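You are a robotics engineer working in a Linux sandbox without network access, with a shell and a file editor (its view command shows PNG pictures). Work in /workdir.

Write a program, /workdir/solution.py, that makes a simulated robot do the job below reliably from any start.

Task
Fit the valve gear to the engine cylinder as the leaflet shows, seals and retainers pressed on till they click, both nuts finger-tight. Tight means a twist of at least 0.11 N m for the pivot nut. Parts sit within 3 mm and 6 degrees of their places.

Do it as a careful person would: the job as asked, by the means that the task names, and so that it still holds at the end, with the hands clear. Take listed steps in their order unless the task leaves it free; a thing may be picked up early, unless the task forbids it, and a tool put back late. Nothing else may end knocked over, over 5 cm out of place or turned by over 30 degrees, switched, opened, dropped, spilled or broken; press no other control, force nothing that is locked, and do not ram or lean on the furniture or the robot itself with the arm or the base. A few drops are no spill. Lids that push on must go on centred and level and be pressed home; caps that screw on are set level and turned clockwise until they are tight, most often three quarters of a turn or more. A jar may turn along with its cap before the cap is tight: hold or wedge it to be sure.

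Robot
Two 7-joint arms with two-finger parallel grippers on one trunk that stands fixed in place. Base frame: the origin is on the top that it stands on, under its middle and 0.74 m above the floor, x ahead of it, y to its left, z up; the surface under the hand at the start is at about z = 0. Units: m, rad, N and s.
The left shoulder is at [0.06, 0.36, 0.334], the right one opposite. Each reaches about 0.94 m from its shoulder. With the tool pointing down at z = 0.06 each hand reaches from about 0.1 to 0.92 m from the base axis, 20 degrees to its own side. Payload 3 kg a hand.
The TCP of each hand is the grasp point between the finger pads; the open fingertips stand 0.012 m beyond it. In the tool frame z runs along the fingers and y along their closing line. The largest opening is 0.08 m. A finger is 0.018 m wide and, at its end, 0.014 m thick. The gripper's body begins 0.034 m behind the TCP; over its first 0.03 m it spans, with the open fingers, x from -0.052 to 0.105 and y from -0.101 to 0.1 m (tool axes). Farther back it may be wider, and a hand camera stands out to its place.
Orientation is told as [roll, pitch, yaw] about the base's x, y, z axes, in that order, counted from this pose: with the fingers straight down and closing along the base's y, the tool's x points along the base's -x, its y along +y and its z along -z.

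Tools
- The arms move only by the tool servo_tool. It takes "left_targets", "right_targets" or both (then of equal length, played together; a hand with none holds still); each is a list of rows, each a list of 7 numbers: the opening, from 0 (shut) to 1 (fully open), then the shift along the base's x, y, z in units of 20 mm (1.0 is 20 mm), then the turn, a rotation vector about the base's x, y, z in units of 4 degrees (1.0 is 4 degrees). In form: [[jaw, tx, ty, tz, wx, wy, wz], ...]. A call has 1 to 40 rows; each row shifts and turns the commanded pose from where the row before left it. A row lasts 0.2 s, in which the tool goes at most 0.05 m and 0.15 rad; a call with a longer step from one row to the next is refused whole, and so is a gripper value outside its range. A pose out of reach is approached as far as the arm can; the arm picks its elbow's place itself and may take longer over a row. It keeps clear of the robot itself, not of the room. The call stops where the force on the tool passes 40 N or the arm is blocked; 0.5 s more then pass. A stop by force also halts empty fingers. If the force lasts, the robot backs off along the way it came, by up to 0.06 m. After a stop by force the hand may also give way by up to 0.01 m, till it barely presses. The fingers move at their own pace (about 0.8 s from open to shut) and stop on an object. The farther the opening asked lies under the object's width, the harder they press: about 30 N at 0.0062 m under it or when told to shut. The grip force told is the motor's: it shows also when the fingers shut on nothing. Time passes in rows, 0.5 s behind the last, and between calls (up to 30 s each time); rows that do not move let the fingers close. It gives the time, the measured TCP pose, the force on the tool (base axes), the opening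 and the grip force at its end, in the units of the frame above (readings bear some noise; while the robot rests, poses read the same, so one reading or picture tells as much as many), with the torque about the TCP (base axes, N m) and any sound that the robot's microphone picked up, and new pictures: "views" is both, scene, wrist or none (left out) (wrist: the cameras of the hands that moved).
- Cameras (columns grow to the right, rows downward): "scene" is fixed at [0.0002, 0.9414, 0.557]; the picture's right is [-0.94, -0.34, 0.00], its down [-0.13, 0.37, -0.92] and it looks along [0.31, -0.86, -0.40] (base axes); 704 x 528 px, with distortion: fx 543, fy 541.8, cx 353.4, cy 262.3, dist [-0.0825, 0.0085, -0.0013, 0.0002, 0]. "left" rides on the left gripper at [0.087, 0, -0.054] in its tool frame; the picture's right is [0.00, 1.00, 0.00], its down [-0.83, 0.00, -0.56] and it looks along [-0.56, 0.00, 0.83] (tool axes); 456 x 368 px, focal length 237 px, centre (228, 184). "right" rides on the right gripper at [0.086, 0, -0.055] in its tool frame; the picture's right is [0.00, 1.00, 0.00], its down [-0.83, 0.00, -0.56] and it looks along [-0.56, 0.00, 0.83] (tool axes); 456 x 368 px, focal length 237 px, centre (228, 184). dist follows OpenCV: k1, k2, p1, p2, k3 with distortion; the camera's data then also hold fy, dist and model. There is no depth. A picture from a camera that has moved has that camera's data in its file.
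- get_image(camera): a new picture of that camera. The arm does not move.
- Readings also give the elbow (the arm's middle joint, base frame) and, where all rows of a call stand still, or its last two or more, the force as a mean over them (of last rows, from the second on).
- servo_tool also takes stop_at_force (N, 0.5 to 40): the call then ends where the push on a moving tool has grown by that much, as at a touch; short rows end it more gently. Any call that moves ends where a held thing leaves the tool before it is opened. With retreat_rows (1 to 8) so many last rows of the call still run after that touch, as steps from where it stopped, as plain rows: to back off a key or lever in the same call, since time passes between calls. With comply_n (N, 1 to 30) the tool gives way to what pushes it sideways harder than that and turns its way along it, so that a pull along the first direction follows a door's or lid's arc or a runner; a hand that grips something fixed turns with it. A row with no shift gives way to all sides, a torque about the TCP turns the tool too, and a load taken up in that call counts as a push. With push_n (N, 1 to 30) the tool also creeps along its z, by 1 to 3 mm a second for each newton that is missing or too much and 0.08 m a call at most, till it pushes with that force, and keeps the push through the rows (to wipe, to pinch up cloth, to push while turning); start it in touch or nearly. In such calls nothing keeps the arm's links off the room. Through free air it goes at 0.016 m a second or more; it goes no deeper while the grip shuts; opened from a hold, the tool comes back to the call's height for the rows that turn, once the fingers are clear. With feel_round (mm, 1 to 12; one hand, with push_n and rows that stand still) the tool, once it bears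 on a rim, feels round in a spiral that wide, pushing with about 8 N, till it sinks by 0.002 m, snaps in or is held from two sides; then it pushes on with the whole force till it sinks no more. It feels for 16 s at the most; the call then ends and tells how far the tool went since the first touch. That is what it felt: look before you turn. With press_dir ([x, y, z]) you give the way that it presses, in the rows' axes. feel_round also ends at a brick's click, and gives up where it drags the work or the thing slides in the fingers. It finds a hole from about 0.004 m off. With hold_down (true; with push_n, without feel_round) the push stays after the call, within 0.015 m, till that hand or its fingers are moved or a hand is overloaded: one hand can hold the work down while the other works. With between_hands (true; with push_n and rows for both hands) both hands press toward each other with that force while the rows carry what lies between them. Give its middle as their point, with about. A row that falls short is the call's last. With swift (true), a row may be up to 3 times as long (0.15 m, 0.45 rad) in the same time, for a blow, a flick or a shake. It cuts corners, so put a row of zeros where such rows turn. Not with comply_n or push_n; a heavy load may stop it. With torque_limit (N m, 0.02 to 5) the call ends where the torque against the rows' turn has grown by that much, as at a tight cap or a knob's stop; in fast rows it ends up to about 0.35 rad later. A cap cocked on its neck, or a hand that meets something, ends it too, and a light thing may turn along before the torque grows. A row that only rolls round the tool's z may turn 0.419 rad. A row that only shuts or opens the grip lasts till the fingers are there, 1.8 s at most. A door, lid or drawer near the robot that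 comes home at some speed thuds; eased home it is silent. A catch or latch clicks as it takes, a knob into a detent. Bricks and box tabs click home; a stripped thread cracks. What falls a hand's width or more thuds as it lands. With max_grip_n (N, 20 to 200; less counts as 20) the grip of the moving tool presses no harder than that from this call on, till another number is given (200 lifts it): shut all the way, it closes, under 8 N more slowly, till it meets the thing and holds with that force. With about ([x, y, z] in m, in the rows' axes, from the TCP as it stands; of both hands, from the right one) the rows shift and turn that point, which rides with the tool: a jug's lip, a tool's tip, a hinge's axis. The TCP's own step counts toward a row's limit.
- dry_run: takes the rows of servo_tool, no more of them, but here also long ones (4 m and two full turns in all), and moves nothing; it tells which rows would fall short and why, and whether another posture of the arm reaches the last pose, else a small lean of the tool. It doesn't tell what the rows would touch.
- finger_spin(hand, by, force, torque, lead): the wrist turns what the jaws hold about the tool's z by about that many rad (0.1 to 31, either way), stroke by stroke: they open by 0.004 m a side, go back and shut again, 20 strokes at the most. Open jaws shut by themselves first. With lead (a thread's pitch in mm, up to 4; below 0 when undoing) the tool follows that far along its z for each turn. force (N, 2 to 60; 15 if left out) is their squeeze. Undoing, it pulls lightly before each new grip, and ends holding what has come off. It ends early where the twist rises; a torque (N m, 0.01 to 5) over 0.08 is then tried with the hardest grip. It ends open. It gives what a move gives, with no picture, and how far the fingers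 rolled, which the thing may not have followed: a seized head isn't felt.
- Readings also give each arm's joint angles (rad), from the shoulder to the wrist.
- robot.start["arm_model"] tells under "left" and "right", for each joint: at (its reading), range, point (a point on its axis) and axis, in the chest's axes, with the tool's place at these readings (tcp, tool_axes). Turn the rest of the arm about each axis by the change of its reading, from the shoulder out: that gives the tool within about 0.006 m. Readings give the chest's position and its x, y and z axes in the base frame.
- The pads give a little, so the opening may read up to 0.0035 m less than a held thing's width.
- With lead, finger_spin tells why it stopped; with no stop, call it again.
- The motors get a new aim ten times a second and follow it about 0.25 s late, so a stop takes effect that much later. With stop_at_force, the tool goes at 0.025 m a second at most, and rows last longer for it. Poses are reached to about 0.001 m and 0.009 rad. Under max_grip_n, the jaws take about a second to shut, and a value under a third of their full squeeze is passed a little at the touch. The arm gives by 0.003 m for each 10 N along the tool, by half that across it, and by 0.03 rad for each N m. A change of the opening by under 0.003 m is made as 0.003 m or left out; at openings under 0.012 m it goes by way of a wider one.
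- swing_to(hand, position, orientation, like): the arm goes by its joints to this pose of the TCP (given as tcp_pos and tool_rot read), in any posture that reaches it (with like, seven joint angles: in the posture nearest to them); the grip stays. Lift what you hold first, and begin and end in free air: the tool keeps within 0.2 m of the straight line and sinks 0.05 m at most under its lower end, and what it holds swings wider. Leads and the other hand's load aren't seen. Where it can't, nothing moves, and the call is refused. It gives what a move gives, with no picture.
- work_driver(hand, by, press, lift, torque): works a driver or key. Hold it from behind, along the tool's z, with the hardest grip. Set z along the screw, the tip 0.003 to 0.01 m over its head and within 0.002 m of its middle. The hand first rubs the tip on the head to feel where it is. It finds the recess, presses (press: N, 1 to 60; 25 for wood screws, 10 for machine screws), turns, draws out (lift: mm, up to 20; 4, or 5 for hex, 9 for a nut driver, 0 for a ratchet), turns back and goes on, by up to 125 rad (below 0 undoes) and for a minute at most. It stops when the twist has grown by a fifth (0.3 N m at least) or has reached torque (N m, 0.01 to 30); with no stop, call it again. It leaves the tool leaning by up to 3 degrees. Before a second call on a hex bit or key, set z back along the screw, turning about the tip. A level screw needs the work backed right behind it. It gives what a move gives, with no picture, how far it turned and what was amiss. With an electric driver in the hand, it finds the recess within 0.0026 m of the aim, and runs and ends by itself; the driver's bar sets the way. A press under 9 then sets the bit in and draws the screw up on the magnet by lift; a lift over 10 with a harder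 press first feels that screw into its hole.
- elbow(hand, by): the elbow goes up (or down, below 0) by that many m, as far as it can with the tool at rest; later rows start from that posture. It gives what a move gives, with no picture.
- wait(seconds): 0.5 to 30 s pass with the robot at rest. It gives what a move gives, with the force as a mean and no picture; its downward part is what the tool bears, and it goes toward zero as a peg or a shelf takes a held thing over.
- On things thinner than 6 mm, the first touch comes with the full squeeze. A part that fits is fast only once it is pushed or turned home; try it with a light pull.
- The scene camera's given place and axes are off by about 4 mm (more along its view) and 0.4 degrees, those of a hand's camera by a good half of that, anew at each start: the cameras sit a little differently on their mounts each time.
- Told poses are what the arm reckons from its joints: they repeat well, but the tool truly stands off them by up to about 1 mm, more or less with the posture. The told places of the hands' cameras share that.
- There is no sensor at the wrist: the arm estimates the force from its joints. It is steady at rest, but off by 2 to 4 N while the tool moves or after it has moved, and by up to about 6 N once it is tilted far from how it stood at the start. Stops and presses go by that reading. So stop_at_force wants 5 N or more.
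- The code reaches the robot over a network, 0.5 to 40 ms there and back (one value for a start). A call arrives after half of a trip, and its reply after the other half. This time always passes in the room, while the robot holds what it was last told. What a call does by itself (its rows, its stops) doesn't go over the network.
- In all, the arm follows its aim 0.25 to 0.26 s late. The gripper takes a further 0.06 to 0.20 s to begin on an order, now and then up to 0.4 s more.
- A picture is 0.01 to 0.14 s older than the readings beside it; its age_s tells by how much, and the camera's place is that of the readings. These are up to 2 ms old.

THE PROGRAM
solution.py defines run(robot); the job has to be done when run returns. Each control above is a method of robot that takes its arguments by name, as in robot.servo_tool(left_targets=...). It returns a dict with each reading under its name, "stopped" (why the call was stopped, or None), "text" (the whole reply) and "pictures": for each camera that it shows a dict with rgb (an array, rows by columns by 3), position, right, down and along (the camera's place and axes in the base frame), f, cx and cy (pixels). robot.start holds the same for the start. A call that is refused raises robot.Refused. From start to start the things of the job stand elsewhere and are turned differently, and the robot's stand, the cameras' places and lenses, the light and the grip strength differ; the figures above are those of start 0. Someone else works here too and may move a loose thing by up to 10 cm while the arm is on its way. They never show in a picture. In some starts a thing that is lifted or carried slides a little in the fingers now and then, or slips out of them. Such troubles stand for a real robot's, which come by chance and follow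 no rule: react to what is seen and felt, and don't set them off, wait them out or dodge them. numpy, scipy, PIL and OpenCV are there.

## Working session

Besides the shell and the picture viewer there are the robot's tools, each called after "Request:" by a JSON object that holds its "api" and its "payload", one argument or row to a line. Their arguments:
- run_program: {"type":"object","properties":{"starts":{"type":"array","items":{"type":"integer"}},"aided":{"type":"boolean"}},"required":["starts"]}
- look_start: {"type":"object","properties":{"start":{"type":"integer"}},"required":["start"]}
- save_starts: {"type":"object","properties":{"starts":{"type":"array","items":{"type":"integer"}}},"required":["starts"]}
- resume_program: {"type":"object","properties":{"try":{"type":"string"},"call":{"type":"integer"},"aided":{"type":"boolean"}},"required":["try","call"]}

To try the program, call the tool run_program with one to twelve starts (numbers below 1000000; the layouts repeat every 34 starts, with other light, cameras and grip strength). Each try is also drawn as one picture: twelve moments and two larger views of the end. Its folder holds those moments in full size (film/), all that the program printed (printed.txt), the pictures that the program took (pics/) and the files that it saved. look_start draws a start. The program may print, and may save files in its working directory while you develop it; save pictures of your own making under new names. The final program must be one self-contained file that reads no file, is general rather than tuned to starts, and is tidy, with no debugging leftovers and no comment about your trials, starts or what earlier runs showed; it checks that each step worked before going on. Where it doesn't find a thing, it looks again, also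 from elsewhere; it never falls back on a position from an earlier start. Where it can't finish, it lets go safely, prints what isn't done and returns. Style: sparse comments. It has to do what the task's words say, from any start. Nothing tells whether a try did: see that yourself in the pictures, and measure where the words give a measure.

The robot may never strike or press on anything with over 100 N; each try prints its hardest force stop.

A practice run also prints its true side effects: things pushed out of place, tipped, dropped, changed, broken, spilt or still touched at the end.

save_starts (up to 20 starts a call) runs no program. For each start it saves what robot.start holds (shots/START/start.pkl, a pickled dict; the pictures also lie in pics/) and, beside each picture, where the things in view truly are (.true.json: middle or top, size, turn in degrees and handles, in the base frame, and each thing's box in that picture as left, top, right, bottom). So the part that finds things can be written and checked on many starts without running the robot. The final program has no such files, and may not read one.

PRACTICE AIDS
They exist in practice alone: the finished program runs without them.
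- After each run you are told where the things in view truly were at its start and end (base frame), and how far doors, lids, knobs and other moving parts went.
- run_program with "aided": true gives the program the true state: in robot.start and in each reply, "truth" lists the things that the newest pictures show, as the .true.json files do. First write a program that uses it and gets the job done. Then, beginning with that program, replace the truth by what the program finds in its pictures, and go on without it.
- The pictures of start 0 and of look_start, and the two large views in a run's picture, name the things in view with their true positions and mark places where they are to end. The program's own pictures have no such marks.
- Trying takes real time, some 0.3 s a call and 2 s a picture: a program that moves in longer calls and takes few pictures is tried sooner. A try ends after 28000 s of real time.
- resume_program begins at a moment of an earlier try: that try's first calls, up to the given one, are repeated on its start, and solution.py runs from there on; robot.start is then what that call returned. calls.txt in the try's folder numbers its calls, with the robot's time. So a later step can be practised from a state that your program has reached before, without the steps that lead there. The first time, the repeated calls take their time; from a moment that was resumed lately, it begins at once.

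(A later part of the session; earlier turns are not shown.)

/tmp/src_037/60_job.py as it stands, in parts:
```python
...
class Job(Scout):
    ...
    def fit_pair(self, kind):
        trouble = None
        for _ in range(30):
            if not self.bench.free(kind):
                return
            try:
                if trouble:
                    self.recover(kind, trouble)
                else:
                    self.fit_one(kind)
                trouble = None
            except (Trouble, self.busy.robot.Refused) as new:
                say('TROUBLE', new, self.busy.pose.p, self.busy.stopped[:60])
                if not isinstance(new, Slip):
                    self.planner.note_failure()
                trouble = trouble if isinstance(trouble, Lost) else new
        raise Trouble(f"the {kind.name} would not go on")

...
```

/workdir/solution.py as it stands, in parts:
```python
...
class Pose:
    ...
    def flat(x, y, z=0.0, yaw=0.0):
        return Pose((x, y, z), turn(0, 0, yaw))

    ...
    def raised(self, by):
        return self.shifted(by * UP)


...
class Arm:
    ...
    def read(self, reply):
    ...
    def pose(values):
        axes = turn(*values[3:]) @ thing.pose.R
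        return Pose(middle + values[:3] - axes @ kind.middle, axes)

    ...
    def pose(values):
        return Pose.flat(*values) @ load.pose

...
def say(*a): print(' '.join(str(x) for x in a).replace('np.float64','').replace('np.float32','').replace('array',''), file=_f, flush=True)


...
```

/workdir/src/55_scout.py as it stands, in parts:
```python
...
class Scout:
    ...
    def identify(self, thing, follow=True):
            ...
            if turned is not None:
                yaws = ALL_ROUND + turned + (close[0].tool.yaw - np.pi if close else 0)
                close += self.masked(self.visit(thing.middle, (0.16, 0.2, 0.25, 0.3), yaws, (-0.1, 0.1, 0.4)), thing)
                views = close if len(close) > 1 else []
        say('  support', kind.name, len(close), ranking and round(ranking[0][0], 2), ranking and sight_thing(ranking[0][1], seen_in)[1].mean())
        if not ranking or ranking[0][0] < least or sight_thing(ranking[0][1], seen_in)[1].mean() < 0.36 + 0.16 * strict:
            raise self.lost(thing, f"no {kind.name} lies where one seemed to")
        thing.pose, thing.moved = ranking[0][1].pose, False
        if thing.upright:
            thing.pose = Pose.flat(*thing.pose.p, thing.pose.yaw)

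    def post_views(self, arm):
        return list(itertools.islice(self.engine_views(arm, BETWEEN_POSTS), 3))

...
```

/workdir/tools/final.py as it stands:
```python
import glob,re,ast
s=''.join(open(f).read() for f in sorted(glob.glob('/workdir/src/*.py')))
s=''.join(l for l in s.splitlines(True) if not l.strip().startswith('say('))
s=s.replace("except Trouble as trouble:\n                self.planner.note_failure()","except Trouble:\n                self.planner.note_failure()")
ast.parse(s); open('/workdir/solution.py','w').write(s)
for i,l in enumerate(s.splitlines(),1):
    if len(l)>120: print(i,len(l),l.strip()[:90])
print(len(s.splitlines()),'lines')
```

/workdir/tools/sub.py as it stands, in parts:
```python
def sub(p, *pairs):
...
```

```bash
cd /workdir; python3 tools/sum.py 038 2>&1 | grep -v "thud'\]\|on purpose" | cut -c1-200; grep -n -B8 -A4 "40 N" runs/038_start242/log.txt | cut -c1-160
```

```text
== 231 L27 324 calls 517.7 s surveys 5 staged 1 Not done: 2 x seal | Not done: 2 x spring | Not done: 2 x re
   54 push rod 2 | SLIP [ 0.3  -0.18  0.26]
   65 push rod 2 | the post is out of reach [ 0.24 -0.17  0.33]
   83 push rod 2 | feel 25.3
== 233 L29 384 calls 613.4 s surveys 5 staged 2 Not done: 2 x seal | Not done: 2 x spring | Not done: 2 x re
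   34 push rod - | the post is out of reach [ 0.27 -0.13  0.33]
   50 push rod - | feel 24.5
   74 push rod 2 | SLIP [0.41 0.13 0.03]
   97 push rod 2 | SLIP [ 0.24 -0.12  0.13]
   114 push rod 2 | feel 24.9
== 236 L32 364 calls 595.6 s surveys 7 staged 2 Not done: 2 x seal | Not done: 2 x spring | Not done: 2 x re
   28 push rod - | no push rod lies where one seemed to [ 0.22 -0.06  0.22]
   44 push rod - | feel 24.9
   75 push rod 2 | no push rod lies where one seemed to [ 0.22 -0.06  0.23]
   93 push rod 2 | feel 25.3
== 237 L33 290 calls 454.5 s surveys 4 staged 1 Not done: 2 x seal | Not done: 2 x spring | Not done: 2 x re
   11 push rod - | SLIP [ 0.42 -0.1   0.25]
   52 push rod - | feel 22.3
   81 push rod 2 | feel 25.6
== 241 L3 255 calls 419.6 s surveys 3 staged 2 Not done: 2 x seal | Not done: 2 x spring | Not done: 2 x re
   39 push rod - | feel 23.9
   77 push rod 2 | feel 23.1
== 242 L4 378 calls 690.5 s surveys 4 staged 3 Not done: 2 x seal | Not done: 2 x spring | Not done: 2 x re
   32 push rod - | !! 135 ['stopped in row 4 (left hand): the force on the tool passed its limit at 40 N (the readings are from after the s
   33 push rod - | the fingers met something [0.43 0.64 0.01] stopped in row 4 (left hand): the force on the tool passed i
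   46 push rod - | the hand did not get through [0.31 0.36 0.23]
   74 push rod - | feel 23.7
   104 push rod 2 | feel 24.4
== 243 L5 218 calls 314.6 s surveys 4 staged 0 Not done: 2 x seal | Not done: 2 x spring | Not done: 2 x re
   58 push rod 2 | feel 24.0
== 244 L6 447 calls 717.3 s surveys 8 staged 2 Not done: 2 x seal | Not done: 2 x spring | Not done: 2 x re
   11 push rod - | SLIP [ 0.42 -0.14  0.19]
   45 push rod - | SLIP [0.42 0.42 0.12]
   61 push rod - | feel 9.9
   72 push rod 2 | SLIP [ 0.42 -0.1   0.2 ]
   102 push rod 2 | the fingers met something [0.42 0.43 0.02] stopped in row 4 (left hand): the force on the tool changed
   120 push rod 2 | feel 24.4
24-  staged [420.19 640.8    3.24] 90 T[-5, 3, 0]/90
25-  lies 0 [(90, 0.06)] T[-6, 3, 0]/90
26-  lies 2 [(90, 1.06)] T[2, 1, 0]/90
27-  lies 3 [(90, 1.05)] T[3, 5, -1]/90
28-  support push rod 3 1.05 0.6149684787973196
29-push rod -21 left False [ 86.89 261.93   1.39] 90 lean 0.00
30-  see [-0.74 -2.22  0.06] [0.72] 0.53 T[2, 2, -1]/90
31-  see [ 0.05 -0.33  0.02] [0.66 0.49] 0.4 T[2, 2, -1]/90
32:   !! 135 servo_tool ['stopped in row 4 (left hand): the force on the tool passed its limit at 40 N (the readings are from after the stop); the commanded']
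33-TROUBLE the fingers met something [0.43 0.64 0.01] stopped in row 4 (left hand): the force on the tool passed i
34-  holder [  79.84 -193.46   -0.04] [([0.23, 0.32]), ([0.1 , 0.07])]
35-survey 6 [('roc', 0.65, 'T[7, 6, 1]/0'), ('roc', 0.75, 'T[0, 3, 0]/0'), ('sea', 0.8, 'T[2, 2, -1]/0'), ('sea', 0.82, 'T[2, 1, -1]/0'), ('spr', 0.67, 'T[1, 0,
36-push rod -21 right True [  80.6  -217.55   70.51] 0 lean 0.00
```

```bash
cd /workdir; rm -rf /tmp/src_038; cp -r src /tmp/src_038; python3 tools/final.py; wc -l solution.py; grep -n "say\|truth\|print\|open(" solution.py; python3 -m pyflakes solution.py 2>&1 | head
```

```text
2028 lines
2028 solution.py
2024:        print("Stopped:", trouble)
2028:            print(f"Not done: {len(job.bench.free(kind))} x {kind.name}")
python3.13: No module named pyflakes
```

```bash
cd /workdir; python3 - <<'E'
exec(open('tools/sub.py').read())
sub('src/55_scout.py',
('''        if thing.upright:
            thing.pose = Pose.flat(*thing.pose.p, thing.pose.yaw)
''','''        if thing.upright:
            thing.pose = Pose.flat(*thing.pose.p, thing.pose.yaw)
        elif thing.lowest < 0:
            thing.pose = thing.pose.raised(-thing.lowest)
'''))
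E
grep -n "lowest" -A2 src/37_parts.py | head; python3 tools/final.py; python3 -c "import ast;ast.parse(open('solution.py').read())"; cp solution.py /tmp/solution_039.py; rm -rf runs/02[0-9]_start*/rec.pkl
```

```text
138:    def lowest(self):
139-        return self.pose(self.kind.corners)[:, 2].min()
140-
2030 lines
```

Request:
{"api": "run_program", "payload": {
  "starts": [314,315,316,317,318,319,320,321,322,323,324,325]
}}

```text
start 314: the program ran to its end; ended at 1475 s after 720 calls; force stops 0; side effects: none; picture: runs/039_start314/film.png
truly, at the start (base frame, m): valve spring middle [0.124, 0.089, 0.017], turned -14.0 degrees; push rod middle [0.42, -0.046, 0.071], turned -90.0 degrees; valve spring middle [0.429, 0.223, 0.017], turned -103.0 degrees; push rod middle [0.42, -0.094, 0.071], turned -90.0 degrees; rocker arm middle [0.378, -0.183, 0.007], turned 59.0 degrees; valve stem seal middle [0.232, 0.113, 0.006], turned 102.0 degrees; spring retainer middle [0.216, 0.244, 0.005], turned -67.0 degrees; pivot nut middle [0.195, 0.004, 0.008], turned 129.0 degrees; valve stem seal middle [0.304, 0.027, 0.006], turned -100.0 degrees; spring retainer middle [0.201, 0.449, 0.005], turned 153.0 degrees; pivot nut middle [0.249, -0.012, 0.008], turned 53.0 degrees; leaflet middle [0.603, 0.127, 0.133], turned -94.0 degrees; input shaft middle [0.425, -0.325, 0.052], turned -90.0 degrees
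truly, at the end (base frame, m): valve spring middle [0.366, 0.151, 0.122], turned 16.0 degrees; push rod middle [0.315, 0.152, 0.085], turned -90.0 degrees; rocker arm middle [0.339, 0.151, 0.15], turned -92.0 degrees; valve spring middle [0.367, 0.109, 0.122], turned 165.0 degrees; push rod middle [0.315, 0.109, 0.085], turned -90.0 degrees; rocker arm middle [0.34, 0.109, 0.15], turned -89.0 degrees; pivot nut middle [0.34, 0.151, 0.162], turned 99.0 degrees; spring retainer middle [0.366, 0.151, 0.139], turned -104.0 degrees; pivot nut middle [0.34, 0.109, 0.162], turned 75.0 degrees; gear cover middle [0.395, -0.8, 0.023], turned -90.0 degrees; cluster gear middle [0.265, -0.76, 0.016], turned -90.0 degrees; leaflet middle [0.624, -0.6, 0.133], turned -90.0 degrees; gear case middle [0.295, -0.6, 0.036], turned -90.0 degrees

start 315: the program ran to its end; ended at 926 s after 465 calls; force stops 0; side effects: none; picture: runs/039_start315/film.png
truly, at the start (base frame, m): valve spring middle [0.356, 0.262, 0.017], turned 41.0 degrees; push rod middle [0.42, -0.096, 0.071], turned -90.0 degrees; rocker arm middle [0.289, -0.235, 0.007], turned 116.0 degrees; valve spring middle [0.21, 0.176, 0.017], turned -114.0 degrees; push rod middle [0.42, -0.144, 0.071], turned -90.0 degrees; rocker arm middle [0.197, -0.061, 0.007], turned -95.0 degrees; spring retainer middle [0.459, 0.062, 0.005], turned 96.0 degrees; pivot nut middle [0.529, -0.102, 0.008], turned -79.0 degrees; valve stem seal middle [0.366, 0.215, 0.006], turned 97.0 degrees; spring retainer middle [0.394, 0.407, 0.005], turned 144.0 degrees; pivot nut middle [0.228, -0.115, 0.008], turned -141.0 degrees; leaflet middle [0.62, 0.15, 0.133], turned -89.0 degrees
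truly, at the end (base frame, m): valve spring middle [0.366, 0.059, 0.122], turned 44.0 degrees; push rod middle [0.315, 0.059, 0.085], turned -90.0 degrees; rocker arm middle [0.339, 0.059, 0.15], turned -90.0 degrees; valve spring middle [0.367, 0.102, 0.122], turned -114.0 degrees; push rod middle [0.315, 0.101, 0.085], turned -90.0 degrees; rocker arm middle [0.339, 0.101, 0.15], turned -90.0 degrees; spring retainer middle [0.366, 0.101, 0.139], turned -54.0 degrees; pivot nut middle [0.34, 0.059, 0.162], turned 9.0 degrees; valve stem seal middle [0.366, 0.101, 0.117], turned -174.0 degrees; spring retainer middle [0.366, 0.059, 0.139], turned -102.0 degrees; pivot nut middle [0.34, 0.101, 0.162], turned -107.0 degrees; gear cover middle [0.395, -0.85, 0.023], turned -90.0 degrees; cluster gear middle [0.265, -0.81, 0.016], turned -90.0 degrees; leaflet middle [0.624, -0.65, 0.133], turned -90.0 degrees; gear case middle [0.295, -0.65, 0.036], turned -90.0 degrees

start 316: the program ran to its end; ended at 1214 s after 613 calls; force stops 0; side effects: none; picture: runs/039_start316/film.png
truly, at the start (base frame, m): valve spring middle [0.183, -0.012, 0.017], turned -76.0 degrees; push rod middle [0.42, -0.096, 0.071], turned -90.0 degrees; rocker arm middle [0.265, -0.073, 0.007], turned -152.0 degrees; valve spring middle [0.365, 0.226, 0.017], turned 75.0 degrees; push rod middle [0.42, -0.144, 0.071], turned -90.0 degrees; rocker arm middle [0.189, -0.078, 0.007], turned -38.0 degrees; valve stem seal middle [0.293, 0.214, 0.006], turned 160.0 degrees; spring retainer middle [0.473, -0.023, 0.005], turned 174.0 degrees; pivot nut middle [0.287, -0.145, 0.008], turned 160.0 degrees; valve stem seal middle [0.223, 0.141, 0.006], turned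 -73.0 degrees; spring retainer middle [0.448, 0.068, 0.005], turned -5.0 degrees; pivot nut middle [0.323, -0.038, 0.008], turned -23.0 degrees; leaflet middle [0.622, 0.223, 0.133], turned -87.0 degrees
truly, at the end (base frame, m): valve spring middle [0.366, 0.058, 0.122], turned -61.0 degrees; push rod middle [0.316, 0.101, 0.085], turned -100.0 degrees; rocker arm middle [0.339, 0.059, 0.15], turned -90.0 degrees; push rod middle [0.316, 0.059, 0.085], turned -90.0 degrees; rocker arm middle [0.339, 0.101, 0.15], turned -90.0 degrees; spring retainer middle [0.366, 0.059, 0.139], turned -98.0 degrees; pivot nut middle [0.34, 0.101, 0.162], turned 115.0 degrees; spring retainer middle [0.366, 0.101, 0.139], turned -165.0 degrees; pivot nut middle [0.34, 0.059, 0.162], turned -123.0 degrees; gear cover middle [0.395, -0.85, 0.023], turned -90.0 degrees; cluster gear middle [0.265, -0.81, 0.016], turned -90.0 degrees; leaflet middle [0.624, -0.65, 0.133], turned -90.0 degrees; gear case middle [0.295, -0.65, 0.036], turned -90.0 degrees

start 317: the program ran to its end; ended at 1250 s after 629 calls; force stops 0; side effects: none; picture: runs/039_start317/film.png
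truly, at the start (base frame, m): valve spring middle [0.491, 0.073, 0.017], turned 52.0 degrees; push rod middle [0.42, -0.096, 0.071], turned -90.0 degrees; rocker arm middle [0.263, -0.058, 0.007], turned -133.0 degrees; valve spring middle [0.257, 0.106, 0.017], turned 142.0 degrees; push rod middle [0.42, -0.144, 0.071], turned -90.0 degrees; rocker arm middle [0.239, -0.16, 0.007], turned -135.0 degrees; valve stem seal middle [0.194, 0.235, 0.006], turned 123.0 degrees; spring retainer middle [0.494, 0.182, 0.005], turned -156.0 degrees; pivot nut middle [0.442, 0.038, 0.008], turned -152.0 degrees; valve stem seal middle [0.495, 0.007, 0.006], turned 44.0 degrees; spring retainer middle [0.403, 0.217, 0.005], turned 149.0 degrees; pivot nut middle [0.168, -0.096, 0.008], turned -44.0 degrees; leaflet middle [0.63, 0.174, 0.133], turned -91.0 degrees
truly, at the end (base frame, m): valve spring middle [0.366, 0.059, 0.122], turned -156.0 degrees; push rod middle [0.315, 0.101, 0.085], turned -90.0 degrees; rocker arm middle [0.339, 0.059, 0.15], turned -90.0 degrees; valve spring middle [0.366, 0.101, 0.122], turned -157.0 degrees; push rod middle [0.315, 0.059, 0.085], turned -90.0 degrees; rocker arm middle [0.339, 0.101, 0.15], turned -90.0 degrees; spring retainer middle [0.366, 0.059, 0.139], turned -155.0 degrees; pivot nut middle [0.34, 0.059, 0.162], turned 74.0 degrees; valve stem seal middle [0.366, 0.101, 0.117], turned 14.0 degrees; spring retainer middle [0.366, 0.101, 0.139], turned 118.0 degrees; pivot nut middle [0.34, 0.101, 0.162], turned 5.0 degrees; gear cover middle [0.395, -0.85, 0.023], turned -90.0 degrees; cluster gear middle [0.265, -0.81, 0.016], turned -90.0 degrees; leaflet middle [0.624, -0.65, 0.133], turned -90.0 degrees; gear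 case middle [0.295, -0.65, 0.036], turned -90.0 degrees

start 318: the program ran to its end; ended at 947 s after 474 calls; force stops 0; side effects: none; picture: runs/039_start318/film.png
truly, at the start (base frame, m): valve spring middle [0.411, 0.258, 0.017], turned 106.0 degrees; push rod middle [0.42, -0.046, 0.071], turned -90.0 degrees; rocker arm middle [0.572, -0.07, 0.007], turned 20.0 degrees; valve spring middle [0.334, 0.28, 0.017], turned -56.0 degrees; push rod middle [0.42, -0.094, 0.071], turned -90.0 degrees; valve stem seal middle [0.288, 0.274, 0.006], turned -54.0 degrees; spring retainer middle [0.337, 0.021, 0.005], turned 65.0 degrees; pivot nut middle [0.345, -0.098, 0.008], turned -94.0 degrees; valve stem seal middle [0.161, -0.004, 0.006], turned 77.0 degrees; spring retainer middle [0.516, 0.031, 0.005], turned 157.0 degrees; pivot nut middle [0.481, -0.16, 0.008], turned -54.0 degrees; leaflet middle [0.597, 0.317, 0.133], turned -100.0 degrees
truly, at the end (base frame, m): valve spring middle [0.366, 0.109, 0.122], turned 91.0 degrees; push rod middle [0.315, 0.151, 0.085], turned -90.0 degrees; rocker arm middle [0.339, 0.151, 0.15], turned -90.0 degrees; valve spring middle [0.366, 0.151, 0.122], turned -14.0 degrees; push rod middle [0.315, 0.109, 0.085], turned -90.0 degrees; rocker arm middle [0.339, 0.109, 0.15], turned -90.0 degrees; spring retainer middle [0.366, 0.151, 0.139], turned 15.0 degrees; pivot nut middle [0.34, 0.109, 0.162], turned -53.0 degrees; valve stem seal middle [0.366, 0.109, 0.117], turned 24.0 degrees; spring retainer middle [0.366, 0.109, 0.139], turned 73.0 degrees; pivot nut middle [0.34, 0.151, 0.162], turned -113.0 degrees; gear cover middle [0.395, -0.8, 0.023], turned -90.0 degrees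; cluster gear middle [0.265, -0.76, 0.016], turned -90.0 degrees; leaflet middle [0.624, -0.6, 0.133], turned -90.0 degrees; gear case middle [0.295, -0.6, 0.036], turned -90.0 degrees

start 319: the program ran to its end; ended at 849 s after 428 calls; force stops 0; side effects: none; picture: runs/039_start319/film.png
truly, at the start (base frame, m): valve spring middle [0.428, 0.221, 0.017], turned -104.0 degrees; push rod middle [0.42, -0.096, 0.071], turned -90.0 degrees; rocker arm middle [0.33, -0.115, 0.007], turned -125.0 degrees; valve spring middle [0.25, 0.224, 0.017], turned 159.0 degrees; push rod middle [0.42, -0.144, 0.071], turned -90.0 degrees; rocker arm middle [0.185, -0.18, 0.007], turned -123.0 degrees; valve stem seal middle [0.269, -0.103, 0.006], turned -24.0 degrees; spring retainer middle [0.319, -0.054, 0.005], turned 159.0 degrees; pivot nut middle [0.193, 0.116, 0.008], turned -107.0 degrees; valve stem seal middle [0.331, 0.209, 0.006], turned 134.0 degrees; spring retainer middle [0.355, 0.376, 0.005], turned -127.0 degrees; pivot nut middle [0.24, 0.026, 0.008], turned 19.0 degrees; leaflet middle [0.605, 0.172, 0.133], turned -89.0 degrees
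truly, at the end (base frame, m): valve spring middle [0.365, 0.101, 0.122], turned -120.0 degrees; push rod middle [0.316, 0.059, 0.085], turned -90.0 degrees; rocker arm middle [0.339, 0.101, 0.15], turned -90.0 degrees; valve spring middle [0.366, 0.059, 0.122], turned 163.0 degrees; push rod middle [0.316, 0.101, 0.085], turned -90.0 degrees; rocker arm middle [0.339, 0.059, 0.15], turned -91.0 degrees; valve stem seal middle [0.366, 0.101, 0.117], turned -23.0 degrees; spring retainer middle [0.366, 0.059, 0.139], turned 47.0 degrees; pivot nut middle [0.34, 0.101, 0.162], turned -124.0 degrees; valve stem seal middle [0.366, 0.059, 0.117], turned -123.0 degrees; spring retainer middle [0.366, 0.101, 0.139], turned -134.0 degrees; pivot nut middle [0.34, 0.059, 0.162], turned -65.0 degrees; gear cover middle [0.395, -0.85, 0.023], turned -90.0 degrees; cluster gear middle [0.265, -0.81, 0.016], turned -90.0 degrees; leaflet middle [0.624, -0.65, 0.133], turned -90.0 degrees; gear case middle [0.295, -0.65, 0.036], turned -90.0 degrees

start 320: the program ran to its end; ended at 1063 s after 533 calls; force stops 0; side effects: none; picture: runs/039_start320/film.png
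truly, at the start (base frame, m): push rod middle [0.42, -0.096, 0.071], turned -90.0 degrees; rocker arm middle [0.211, 0.081, 0.007], turned 97.0 degrees; valve spring middle [0.475, 0.136, 0.017], turned 39.0 degrees; push rod middle [0.42, -0.144, 0.071], turned -90.0 degrees; rocker arm middle [0.189, -0.196, 0.007], turned 139.0 degrees; valve stem seal middle [0.362, 0.193, 0.006], turned -37.0 degrees; spring retainer middle [0.472, 0.236, 0.005], turned 68.0 degrees; pivot nut middle [0.215, 0.142, 0.008], turned -76.0 degrees; valve stem seal middle [0.258, 0.289, 0.006], turned 59.0 degrees; pivot nut middle [0.501, -0.128, 0.008], turned 116.0 degrees; leaflet middle [0.613, 0.205, 0.133], turned -92.0 degrees
truly, at the end (base frame, m): valve spring middle [0.366, 0.102, 0.122], turned 177.0 degrees; push rod middle [0.316, 0.101, 0.085], turned -90.0 degrees; rocker arm middle [0.339, 0.101, 0.15], turned -90.0 degrees; valve spring middle [0.366, 0.058, 0.122], turned 69.0 degrees; push rod middle [0.315, 0.059, 0.085], turned -90.0 degrees; rocker arm middle [0.339, 0.059, 0.15], turned -90.0 degrees; spring retainer middle [0.366, 0.101, 0.139], turned 76.0 degrees; pivot nut middle [0.34, 0.059, 0.162], turned -48.0 degrees; valve stem seal middle [0.366, 0.101, 0.117], turned 47.0 degrees; spring retainer middle [0.366, 0.059, 0.139], turned 27.0 degrees; pivot nut middle [0.34, 0.101, 0.162], turned 126.0 degrees; gear cover middle [0.395, -0.85, 0.023], turned -90.0 degrees; cluster gear middle [0.265, -0.81, 0.016], turned -90.0 degrees; leaflet middle [0.624, -0.65, 0.133], turned -90.0 degrees; gear case middle [0.295, -0.65, 0.036], turned -90.0 degrees

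start 321: the program ran to its end; ended at 1293 s after 633 calls; force stops 0; side effects: none; picture: runs/039_start321/film.png
truly, at the start (base frame, m): valve spring middle [0.327, 0.226, 0.017], turned -11.0 degrees; push rod middle [0.42, -0.096, 0.071], turned -90.0 degrees; rocker arm middle [0.286, -0.034, 0.007], turned 79.0 degrees; valve spring middle [0.239, 0.103, 0.017], turned 145.0 degrees; push rod middle [0.42, -0.144, 0.071], turned -90.0 degrees; rocker arm middle [0.3, -0.189, 0.007], turned -113.0 degrees; valve stem seal middle [0.45, 0.012, 0.006], turned -77.0 degrees; spring retainer middle [0.228, 0.161, 0.005], turned -167.0 degrees; valve stem seal middle [0.174, 0.217, 0.006], turned -145.0 degrees; spring retainer middle [0.293, 0.277, 0.005], turned -21.0 degrees; pivot nut middle [0.269, -0.096, 0.008], turned 67.0 degrees; leaflet middle [0.604, 0.176, 0.133], turned -92.0 degrees
truly, at the end (base frame, m): valve spring middle [0.366, 0.101, 0.122], turned 37.0 degrees; push rod middle [0.315, 0.059, 0.085], turned -90.0 degrees; rocker arm middle [0.339, 0.101, 0.15], turned -90.0 degrees; valve spring middle [0.365, 0.059, 0.122], turned -150.0 degrees; push rod middle [0.316, 0.101, 0.085], turned -91.0 degrees; rocker arm middle [0.34, 0.059, 0.15], turned -90.0 degrees; pivot nut middle [0.34, 0.059, 0.162], turned -46.0 degrees; valve stem seal middle [0.366, 0.101, 0.117], turned 128.0 degrees; spring retainer middle [0.366, 0.101, 0.139], turned -17.0 degrees; pivot nut middle [0.34, 0.101, 0.162], turned 72.0 degrees; gear cover middle [0.395, -0.85, 0.023], turned -90.0 degrees; cluster gear middle [0.265, -0.81, 0.016], turned -90.0 degrees; leaflet middle [0.624, -0.65, 0.133], turned -90.0 degrees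; gear case middle [0.295, -0.65, 0.036], turned -90.0 degrees

start 322: the program ran to its end; ended at 1508 s after 755 calls; force stops 0; side effects: none; picture: runs/039_start322/film.png
truly, at the start (base frame, m): valve spring middle [0.372, 0.389, 0.017], turned -91.0 degrees; push rod middle [0.42, 0.104, 0.071], turned -90.0 degrees; rocker arm middle [0.44, 0.41, 0.007], turned 28.0 degrees; valve spring middle [0.244, 0.394, 0.017], turned 169.0 degrees; push rod middle [0.42, 0.056, 0.071], turned -90.0 degrees; rocker arm middle [0.287, 0.129, 0.007], turned -155.0 degrees; valve stem seal middle [0.37, 0.52, 0.006], turned -72.0 degrees; spring retainer middle [0.304, 0.426, 0.005], turned -10.0 degrees; pivot nut middle [0.221, 0.038, 0.008], turned 45.0 degrees; valve stem seal middle [0.235, 0.265, 0.006], turned 25.0 degrees; spring retainer middle [0.449, 0.292, 0.005], turned 41.0 degrees; pivot nut middle [0.319, -0.083, 0.008], turned 63.0 degrees; leaflet middle [0.629, 0.384, 0.133], turned -89.0 degrees; input shaft middle [0.425, -0.175, 0.052], turned -90.0 degrees; dowel pin middle [0.372, -0.175, 0.023], turned -90.0 degrees; idler shaft middle [0.425, -0.235, 0.033], turned -90.0 degrees
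truly, at the end (base frame, m): valve spring middle [0.366, 0.258, 0.122], turned 82.0 degrees; push rod middle [0.315, 0.301, 0.085], turned -86.0 degrees; rocker arm middle [0.339, 0.301, 0.15], turned -90.0 degrees; valve spring middle [0.366, 0.301, 0.122], turned 85.0 degrees; push rod middle [0.316, 0.259, 0.085], turned -89.0 degrees; rocker arm middle [0.339, 0.259, 0.15], turned -90.0 degrees; valve stem seal middle [0.366, 0.301, 0.117], turned 46.0 degrees; spring retainer middle [0.366, 0.259, 0.139], turned 135.0 degrees; pivot nut middle [0.34, 0.301, 0.162], turned 67.0 degrees; valve stem seal middle [0.366, 0.259, 0.117], turned -6.0 degrees; spring retainer middle [0.366, 0.301, 0.139], turned 136.0 degrees; pivot nut middle [0.34, 0.259, 0.162], turned 8.0 degrees; gear cover middle [0.395, -0.65, 0.023], turned -90.0 degrees; clogged filter middle [0.29, -1.01, 0.023], turned -90.0 degrees; cluster gear middle [0.265, -0.61, 0.016], turned -90.0 degrees

start 323: the program ran to its end; ended at 1273 s after 638 calls; force stops 0; side effects: none; picture: runs/039_start323/film.png
truly, at the start (base frame, m): valve spring middle [0.361, 0.205, 0.017], turned 106.0 degrees; push rod middle [0.37, -0.096, 0.071], turned -90.0 degrees; rocker arm middle [0.331, -0.264, 0.007], turned -165.0 degrees; valve spring middle [0.25, 0.346, 0.017], turned -143.0 degrees; push rod middle [0.37, -0.144, 0.071], turned -90.0 degrees; rocker arm middle [0.209, -0.123, 0.007], turned -76.0 degrees; valve stem seal middle [0.314, 0.232, 0.006], turned 118.0 degrees; spring retainer middle [0.253, 0.191, 0.005], turned 75.0 degrees; pivot nut middle [0.298, -0.173, 0.008], turned -94.0 degrees; valve stem seal middle [0.352, -0.024, 0.006], turned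 -172.0 degrees; spring retainer middle [0.384, 0.103, 0.005], turned 16.0 degrees; pivot nut middle [0.192, 0.007, 0.008], turned 72.0 degrees; leaflet middle [0.576, 0.23, 0.133], turned -88.0 degrees
truly, at the end (base frame, m): valve spring middle [0.315, 0.102, 0.122], turned -164.0 degrees; push rod middle [0.265, 0.059, 0.085], turned -90.0 degrees; rocker arm middle [0.289, 0.059, 0.15], turned -90.0 degrees; valve spring middle [0.316, 0.059, 0.122], turned 81.0 degrees; push rod middle [0.266, 0.101, 0.085], turned -109.0 degrees; rocker arm middle [0.289, 0.101, 0.15], turned -91.0 degrees; spring retainer middle [0.316, 0.059, 0.139], turned 135.0 degrees; pivot nut middle [0.29, 0.101, 0.162], turned -52.0 degrees; spring retainer middle [0.316, 0.101, 0.139], turned 17.0 degrees; pivot nut middle [0.29, 0.059, 0.162], turned 175.0 degrees; gear cover middle [0.345, -0.85, 0.023], turned -90.0 degrees; leaflet middle [0.574, -0.65, 0.133], turned -90.0 degrees; gear case middle [0.245, -0.65, 0.036], turned -90.0 degrees

start 324: the program ran to its end; ended at 903 s after 453 calls; force stops 1, the hardest at 40 N; side effects: none; picture: runs/039_start324/film.png
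truly, at the start (base frame, m): valve spring middle [0.471, 0.015, 0.017], turned 45.0 degrees; push rod middle [0.42, -0.096, 0.071], turned -90.0 degrees; rocker arm middle [0.412, -0.237, 0.007], turned -17.0 degrees; push rod middle [0.42, -0.144, 0.071], turned -90.0 degrees; valve stem seal middle [0.479, 0.142, 0.006], turned -99.0 degrees; spring retainer middle [0.354, 0.195, 0.005], turned 14.0 degrees; pivot nut middle [0.253, -0.048, 0.008], turned -39.0 degrees; valve stem seal middle [0.201, 0.021, 0.006], turned -98.0 degrees; spring retainer middle [0.308, 0.291, 0.005], turned -118.0 degrees; pivot nut middle [0.161, -0.179, 0.008], turned -18.0 degrees; leaflet middle [0.614, 0.154, 0.133], turned -87.0 degrees; input shaft middle [0.425, -0.375, 0.052], turned -90.0 degrees
truly, at the end (base frame, m): valve spring middle [0.365, 0.059, 0.122], turned 30.0 degrees; push rod middle [0.315, 0.059, 0.085], turned -79.0 degrees; rocker arm middle [0.339, 0.059, 0.15], turned -91.0 degrees; valve spring middle [0.365, 0.101, 0.122], turned -50.0 degrees; push rod middle [0.316, 0.101, 0.085], turned -90.0 degrees; rocker arm middle [0.339, 0.101, 0.15], turned -90.0 degrees; spring retainer middle [0.366, 0.059, 0.139], turned 135.0 degrees; pivot nut middle [0.34, 0.101, 0.162], turned 68.0 degrees; valve stem seal middle [0.366, 0.059, 0.117], turned -72.0 degrees; spring retainer middle [0.366, 0.101, 0.139], turned -118.0 degrees; pivot nut middle [0.34, 0.059, 0.162], turned 3.0 degrees; gear cover middle [0.395, -0.85, 0.023], turned -90.0 degrees; cluster gear middle [0.265, -0.81, 0.016], turned -90.0 degrees; leaflet middle [0.624, -0.65, 0.133], turned -90.0 degrees; gear case middle [0.295, -0.65, 0.036], turned -90.0 degrees

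start 325: the program ran to its end; ended at 1428 s after 702 calls; force stops 0; side effects: none; picture: runs/039_start325/film.png
truly, at the start (base frame, m): valve spring middle [0.471, 0.162, 0.017], turned -48.0 degrees; push rod middle [0.42, -0.096, 0.071], turned -90.0 degrees; rocker arm middle [0.399, -0.03, 0.007], turned 66.0 degrees; valve spring middle [0.333, 0.207, 0.017], turned 156.0 degrees; push rod middle [0.42, -0.144, 0.071], turned -90.0 degrees; rocker arm middle [0.248, -0.089, 0.007], turned -167.0 degrees; valve stem seal middle [0.146, 0.264, 0.006], turned 32.0 degrees; spring retainer middle [0.388, 0.302, 0.005], turned 48.0 degrees; pivot nut middle [0.452, -0.254, 0.008], turned 44.0 degrees; valve stem seal middle [0.382, 0.209, 0.006], turned 177.0 degrees; spring retainer middle [0.166, 0.118, 0.005], turned -77.0 degrees; pivot nut middle [0.238, 0.049, 0.008], turned -69.0 degrees; leaflet middle [0.623, 0.166, 0.133], turned -87.0 degrees
truly, at the end (base frame, m): valve spring middle [0.365, 0.059, 0.122], turned -33.0 degrees; push rod middle [0.315, 0.101, 0.085], turned -90.0 degrees; rocker arm middle [0.339, 0.101, 0.15], turned -90.0 degrees; valve spring middle [0.366, 0.102, 0.122], turned -114.0 degrees; push rod middle [0.315, 0.059, 0.085], turned -90.0 degrees; rocker arm middle [0.339, 0.059, 0.15], turned -90.0 degrees; spring retainer middle [0.366, 0.101, 0.139], turned 47.0 degrees; pivot nut middle [0.34, 0.101, 0.162], turned -171.0 degrees; spring retainer middle [0.366, 0.059, 0.139], turned -76.0 degrees; pivot nut middle [0.34, 0.059, 0.162], turned 131.0 degrees; gear cover middle [0.395, -0.85, 0.023], turned -90.0 degrees; cluster gear middle [0.265, -0.81, 0.016], turned -90.0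 degrees; leaflet middle [0.624, -0.65, 0.133], turned -90.0 degrees; gear case middle [0.295, -0.65, 0.036], turned -90.0 degrees
```

```bash
cd /workdir; wc -c runs/039_*/printed.txt | tail -13; cat tools/last.py; python3 tools/last.py 39; cmp solution.py runs/039_start314/solution.py && echo same
```

```text
0 runs/039_start314/printed.txt
0 runs/039_start315/printed.txt
0 runs/039_start316/printed.txt
0 runs/039_start317/printed.txt
0 runs/039_start318/printed.txt
0 runs/039_start319/printed.txt
0 runs/039_start320/printed.txt
0 runs/039_start321/printed.txt
0 runs/039_start322/printed.txt
0 runs/039_start323/printed.txt
0 runs/039_start324/printed.txt
0 runs/039_start325/printed.txt
0 total
import sys,glob,cv2,numpy as np
ims=[]
for d in sorted(glob.glob(f'/workdir/runs/{int(sys.argv[1]):03d}_start*')):
    P=sorted(glob.glob(d+'/pics/*.png'),key=lambda f:int(f.split('/')[-1].split('_')[0]))
    im=cv2.imread(P[-2]); im=cv2.resize(im[95:285,118:338],None,fx=1.45,fy=1.45,interpolation=cv2.INTER_CUBIC)
    im=(255*(im/255)**.75).astype(np.uint8)
    cv2.putText(im,d.split('start')[-1],(4,18),0,.6,(255,255,255),2); ims.append(im)
while len(ims)%4: ims.append(0*ims[0])
cv2.imwrite('/workdir/v/a.png',np.vstack([np.hstack(ims[i:i+4]) for i in range(0,len(ims),4)]))
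same
```

View /workdir/v/a.png

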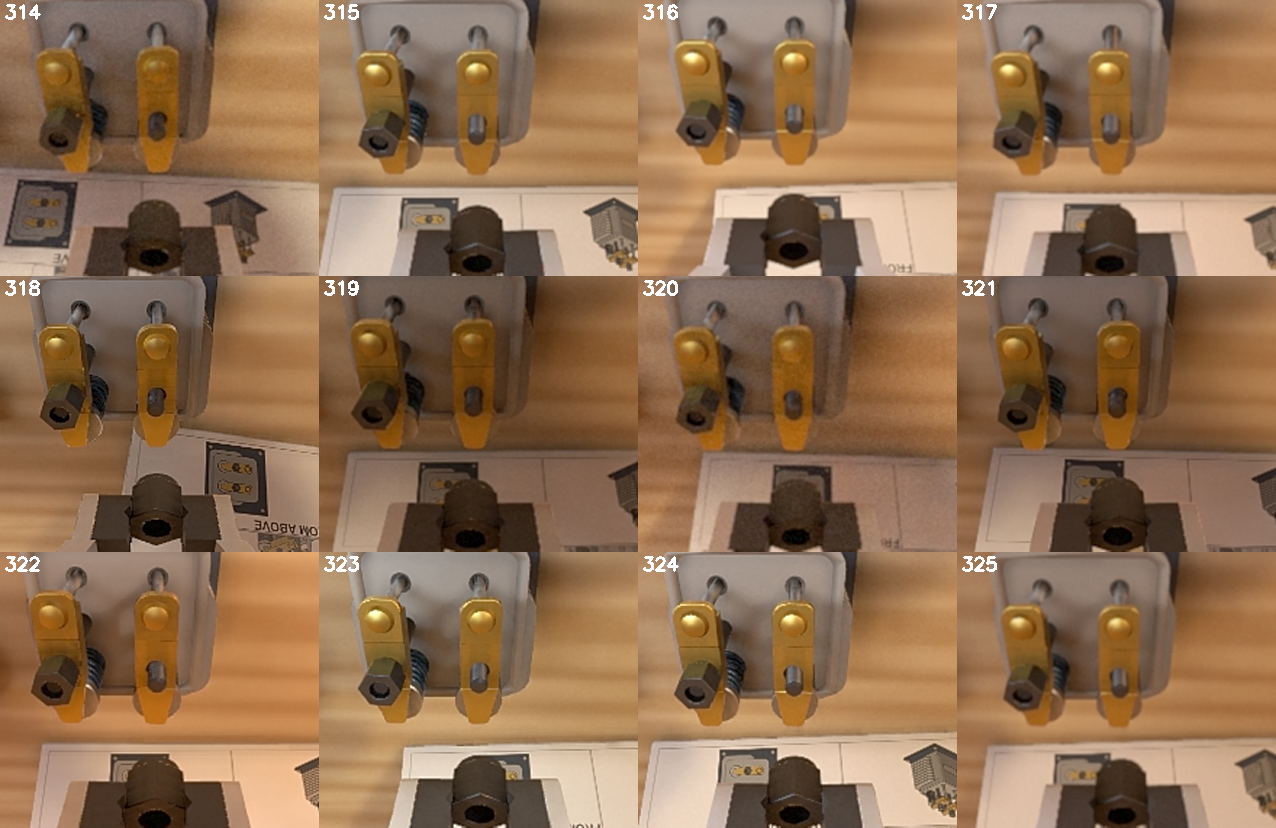

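```bash
cd /workdir; python3 - <<'E'
exec(open('tools/sub.py').read())
sub('src/60_job.py',
('''                say('TROUBLE', new, self.busy.pose.p, self.busy.stopped[:60])
''','''                say('TROUBLE', new, self.busy.pose.p, self.busy.stopped[:60])
                print(f"Setback with a {kind.name}: {new}")
'''))
E
python3 tools/final.py; diff solution.py /tmp/solution_039.py; sed -n 1,30p solution.py; grep -n "#" solution.py | cut -c1-150
```

```text
2031 lines
2004d2003
<                 print(f"Setback with a {kind.name}: {new}")
"""Fits seals, springs, retainers, push rods, rocker arms and nuts to the engine cylinder."""
import collections
import contextlib
import functools
import itertools
import operator

import cv2
import numpy as np
from scipy import ndimage
from scipy.spatial import KDTree
from scipy.spatial.distance import cdist
from scipy.spatial.transform import Rotation

MM = 0.001
UP = np.array([0.0, 0.0, 1.0])
FINGERS_DOWN = np.diag([-1.0, 1.0, -1.0])
WIDEST = 0.08


class Trouble(Exception):
    """A step did not work out."""


class Lost(Trouble):
    """A part is not where it was thought to be."""


class Slip(Lost):
    """A part has left the fingers."""
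205:# One finger from its pad outward, in the tool's frame.
210:# The engine's frame stands on the bench under its middle, with x toward the valves (mm).
469:# Rounded boxes in the tool's frame (mm): the core's low corner, its high corner and the rounding.
524:        # The robot keeps its hands out of a drum round the foot.
734:# What stands in the way, as convex pieces made of balls.
745:# Huge balls stand for the floor of the free air, the wall behind the engine and the shelf above it.
748:# Beyond the engine's stretch of the bench, other leaflets stand along the wall.
773:# Folded out to the arm's own side, with the shoulder's bulge turned away from the work.
```

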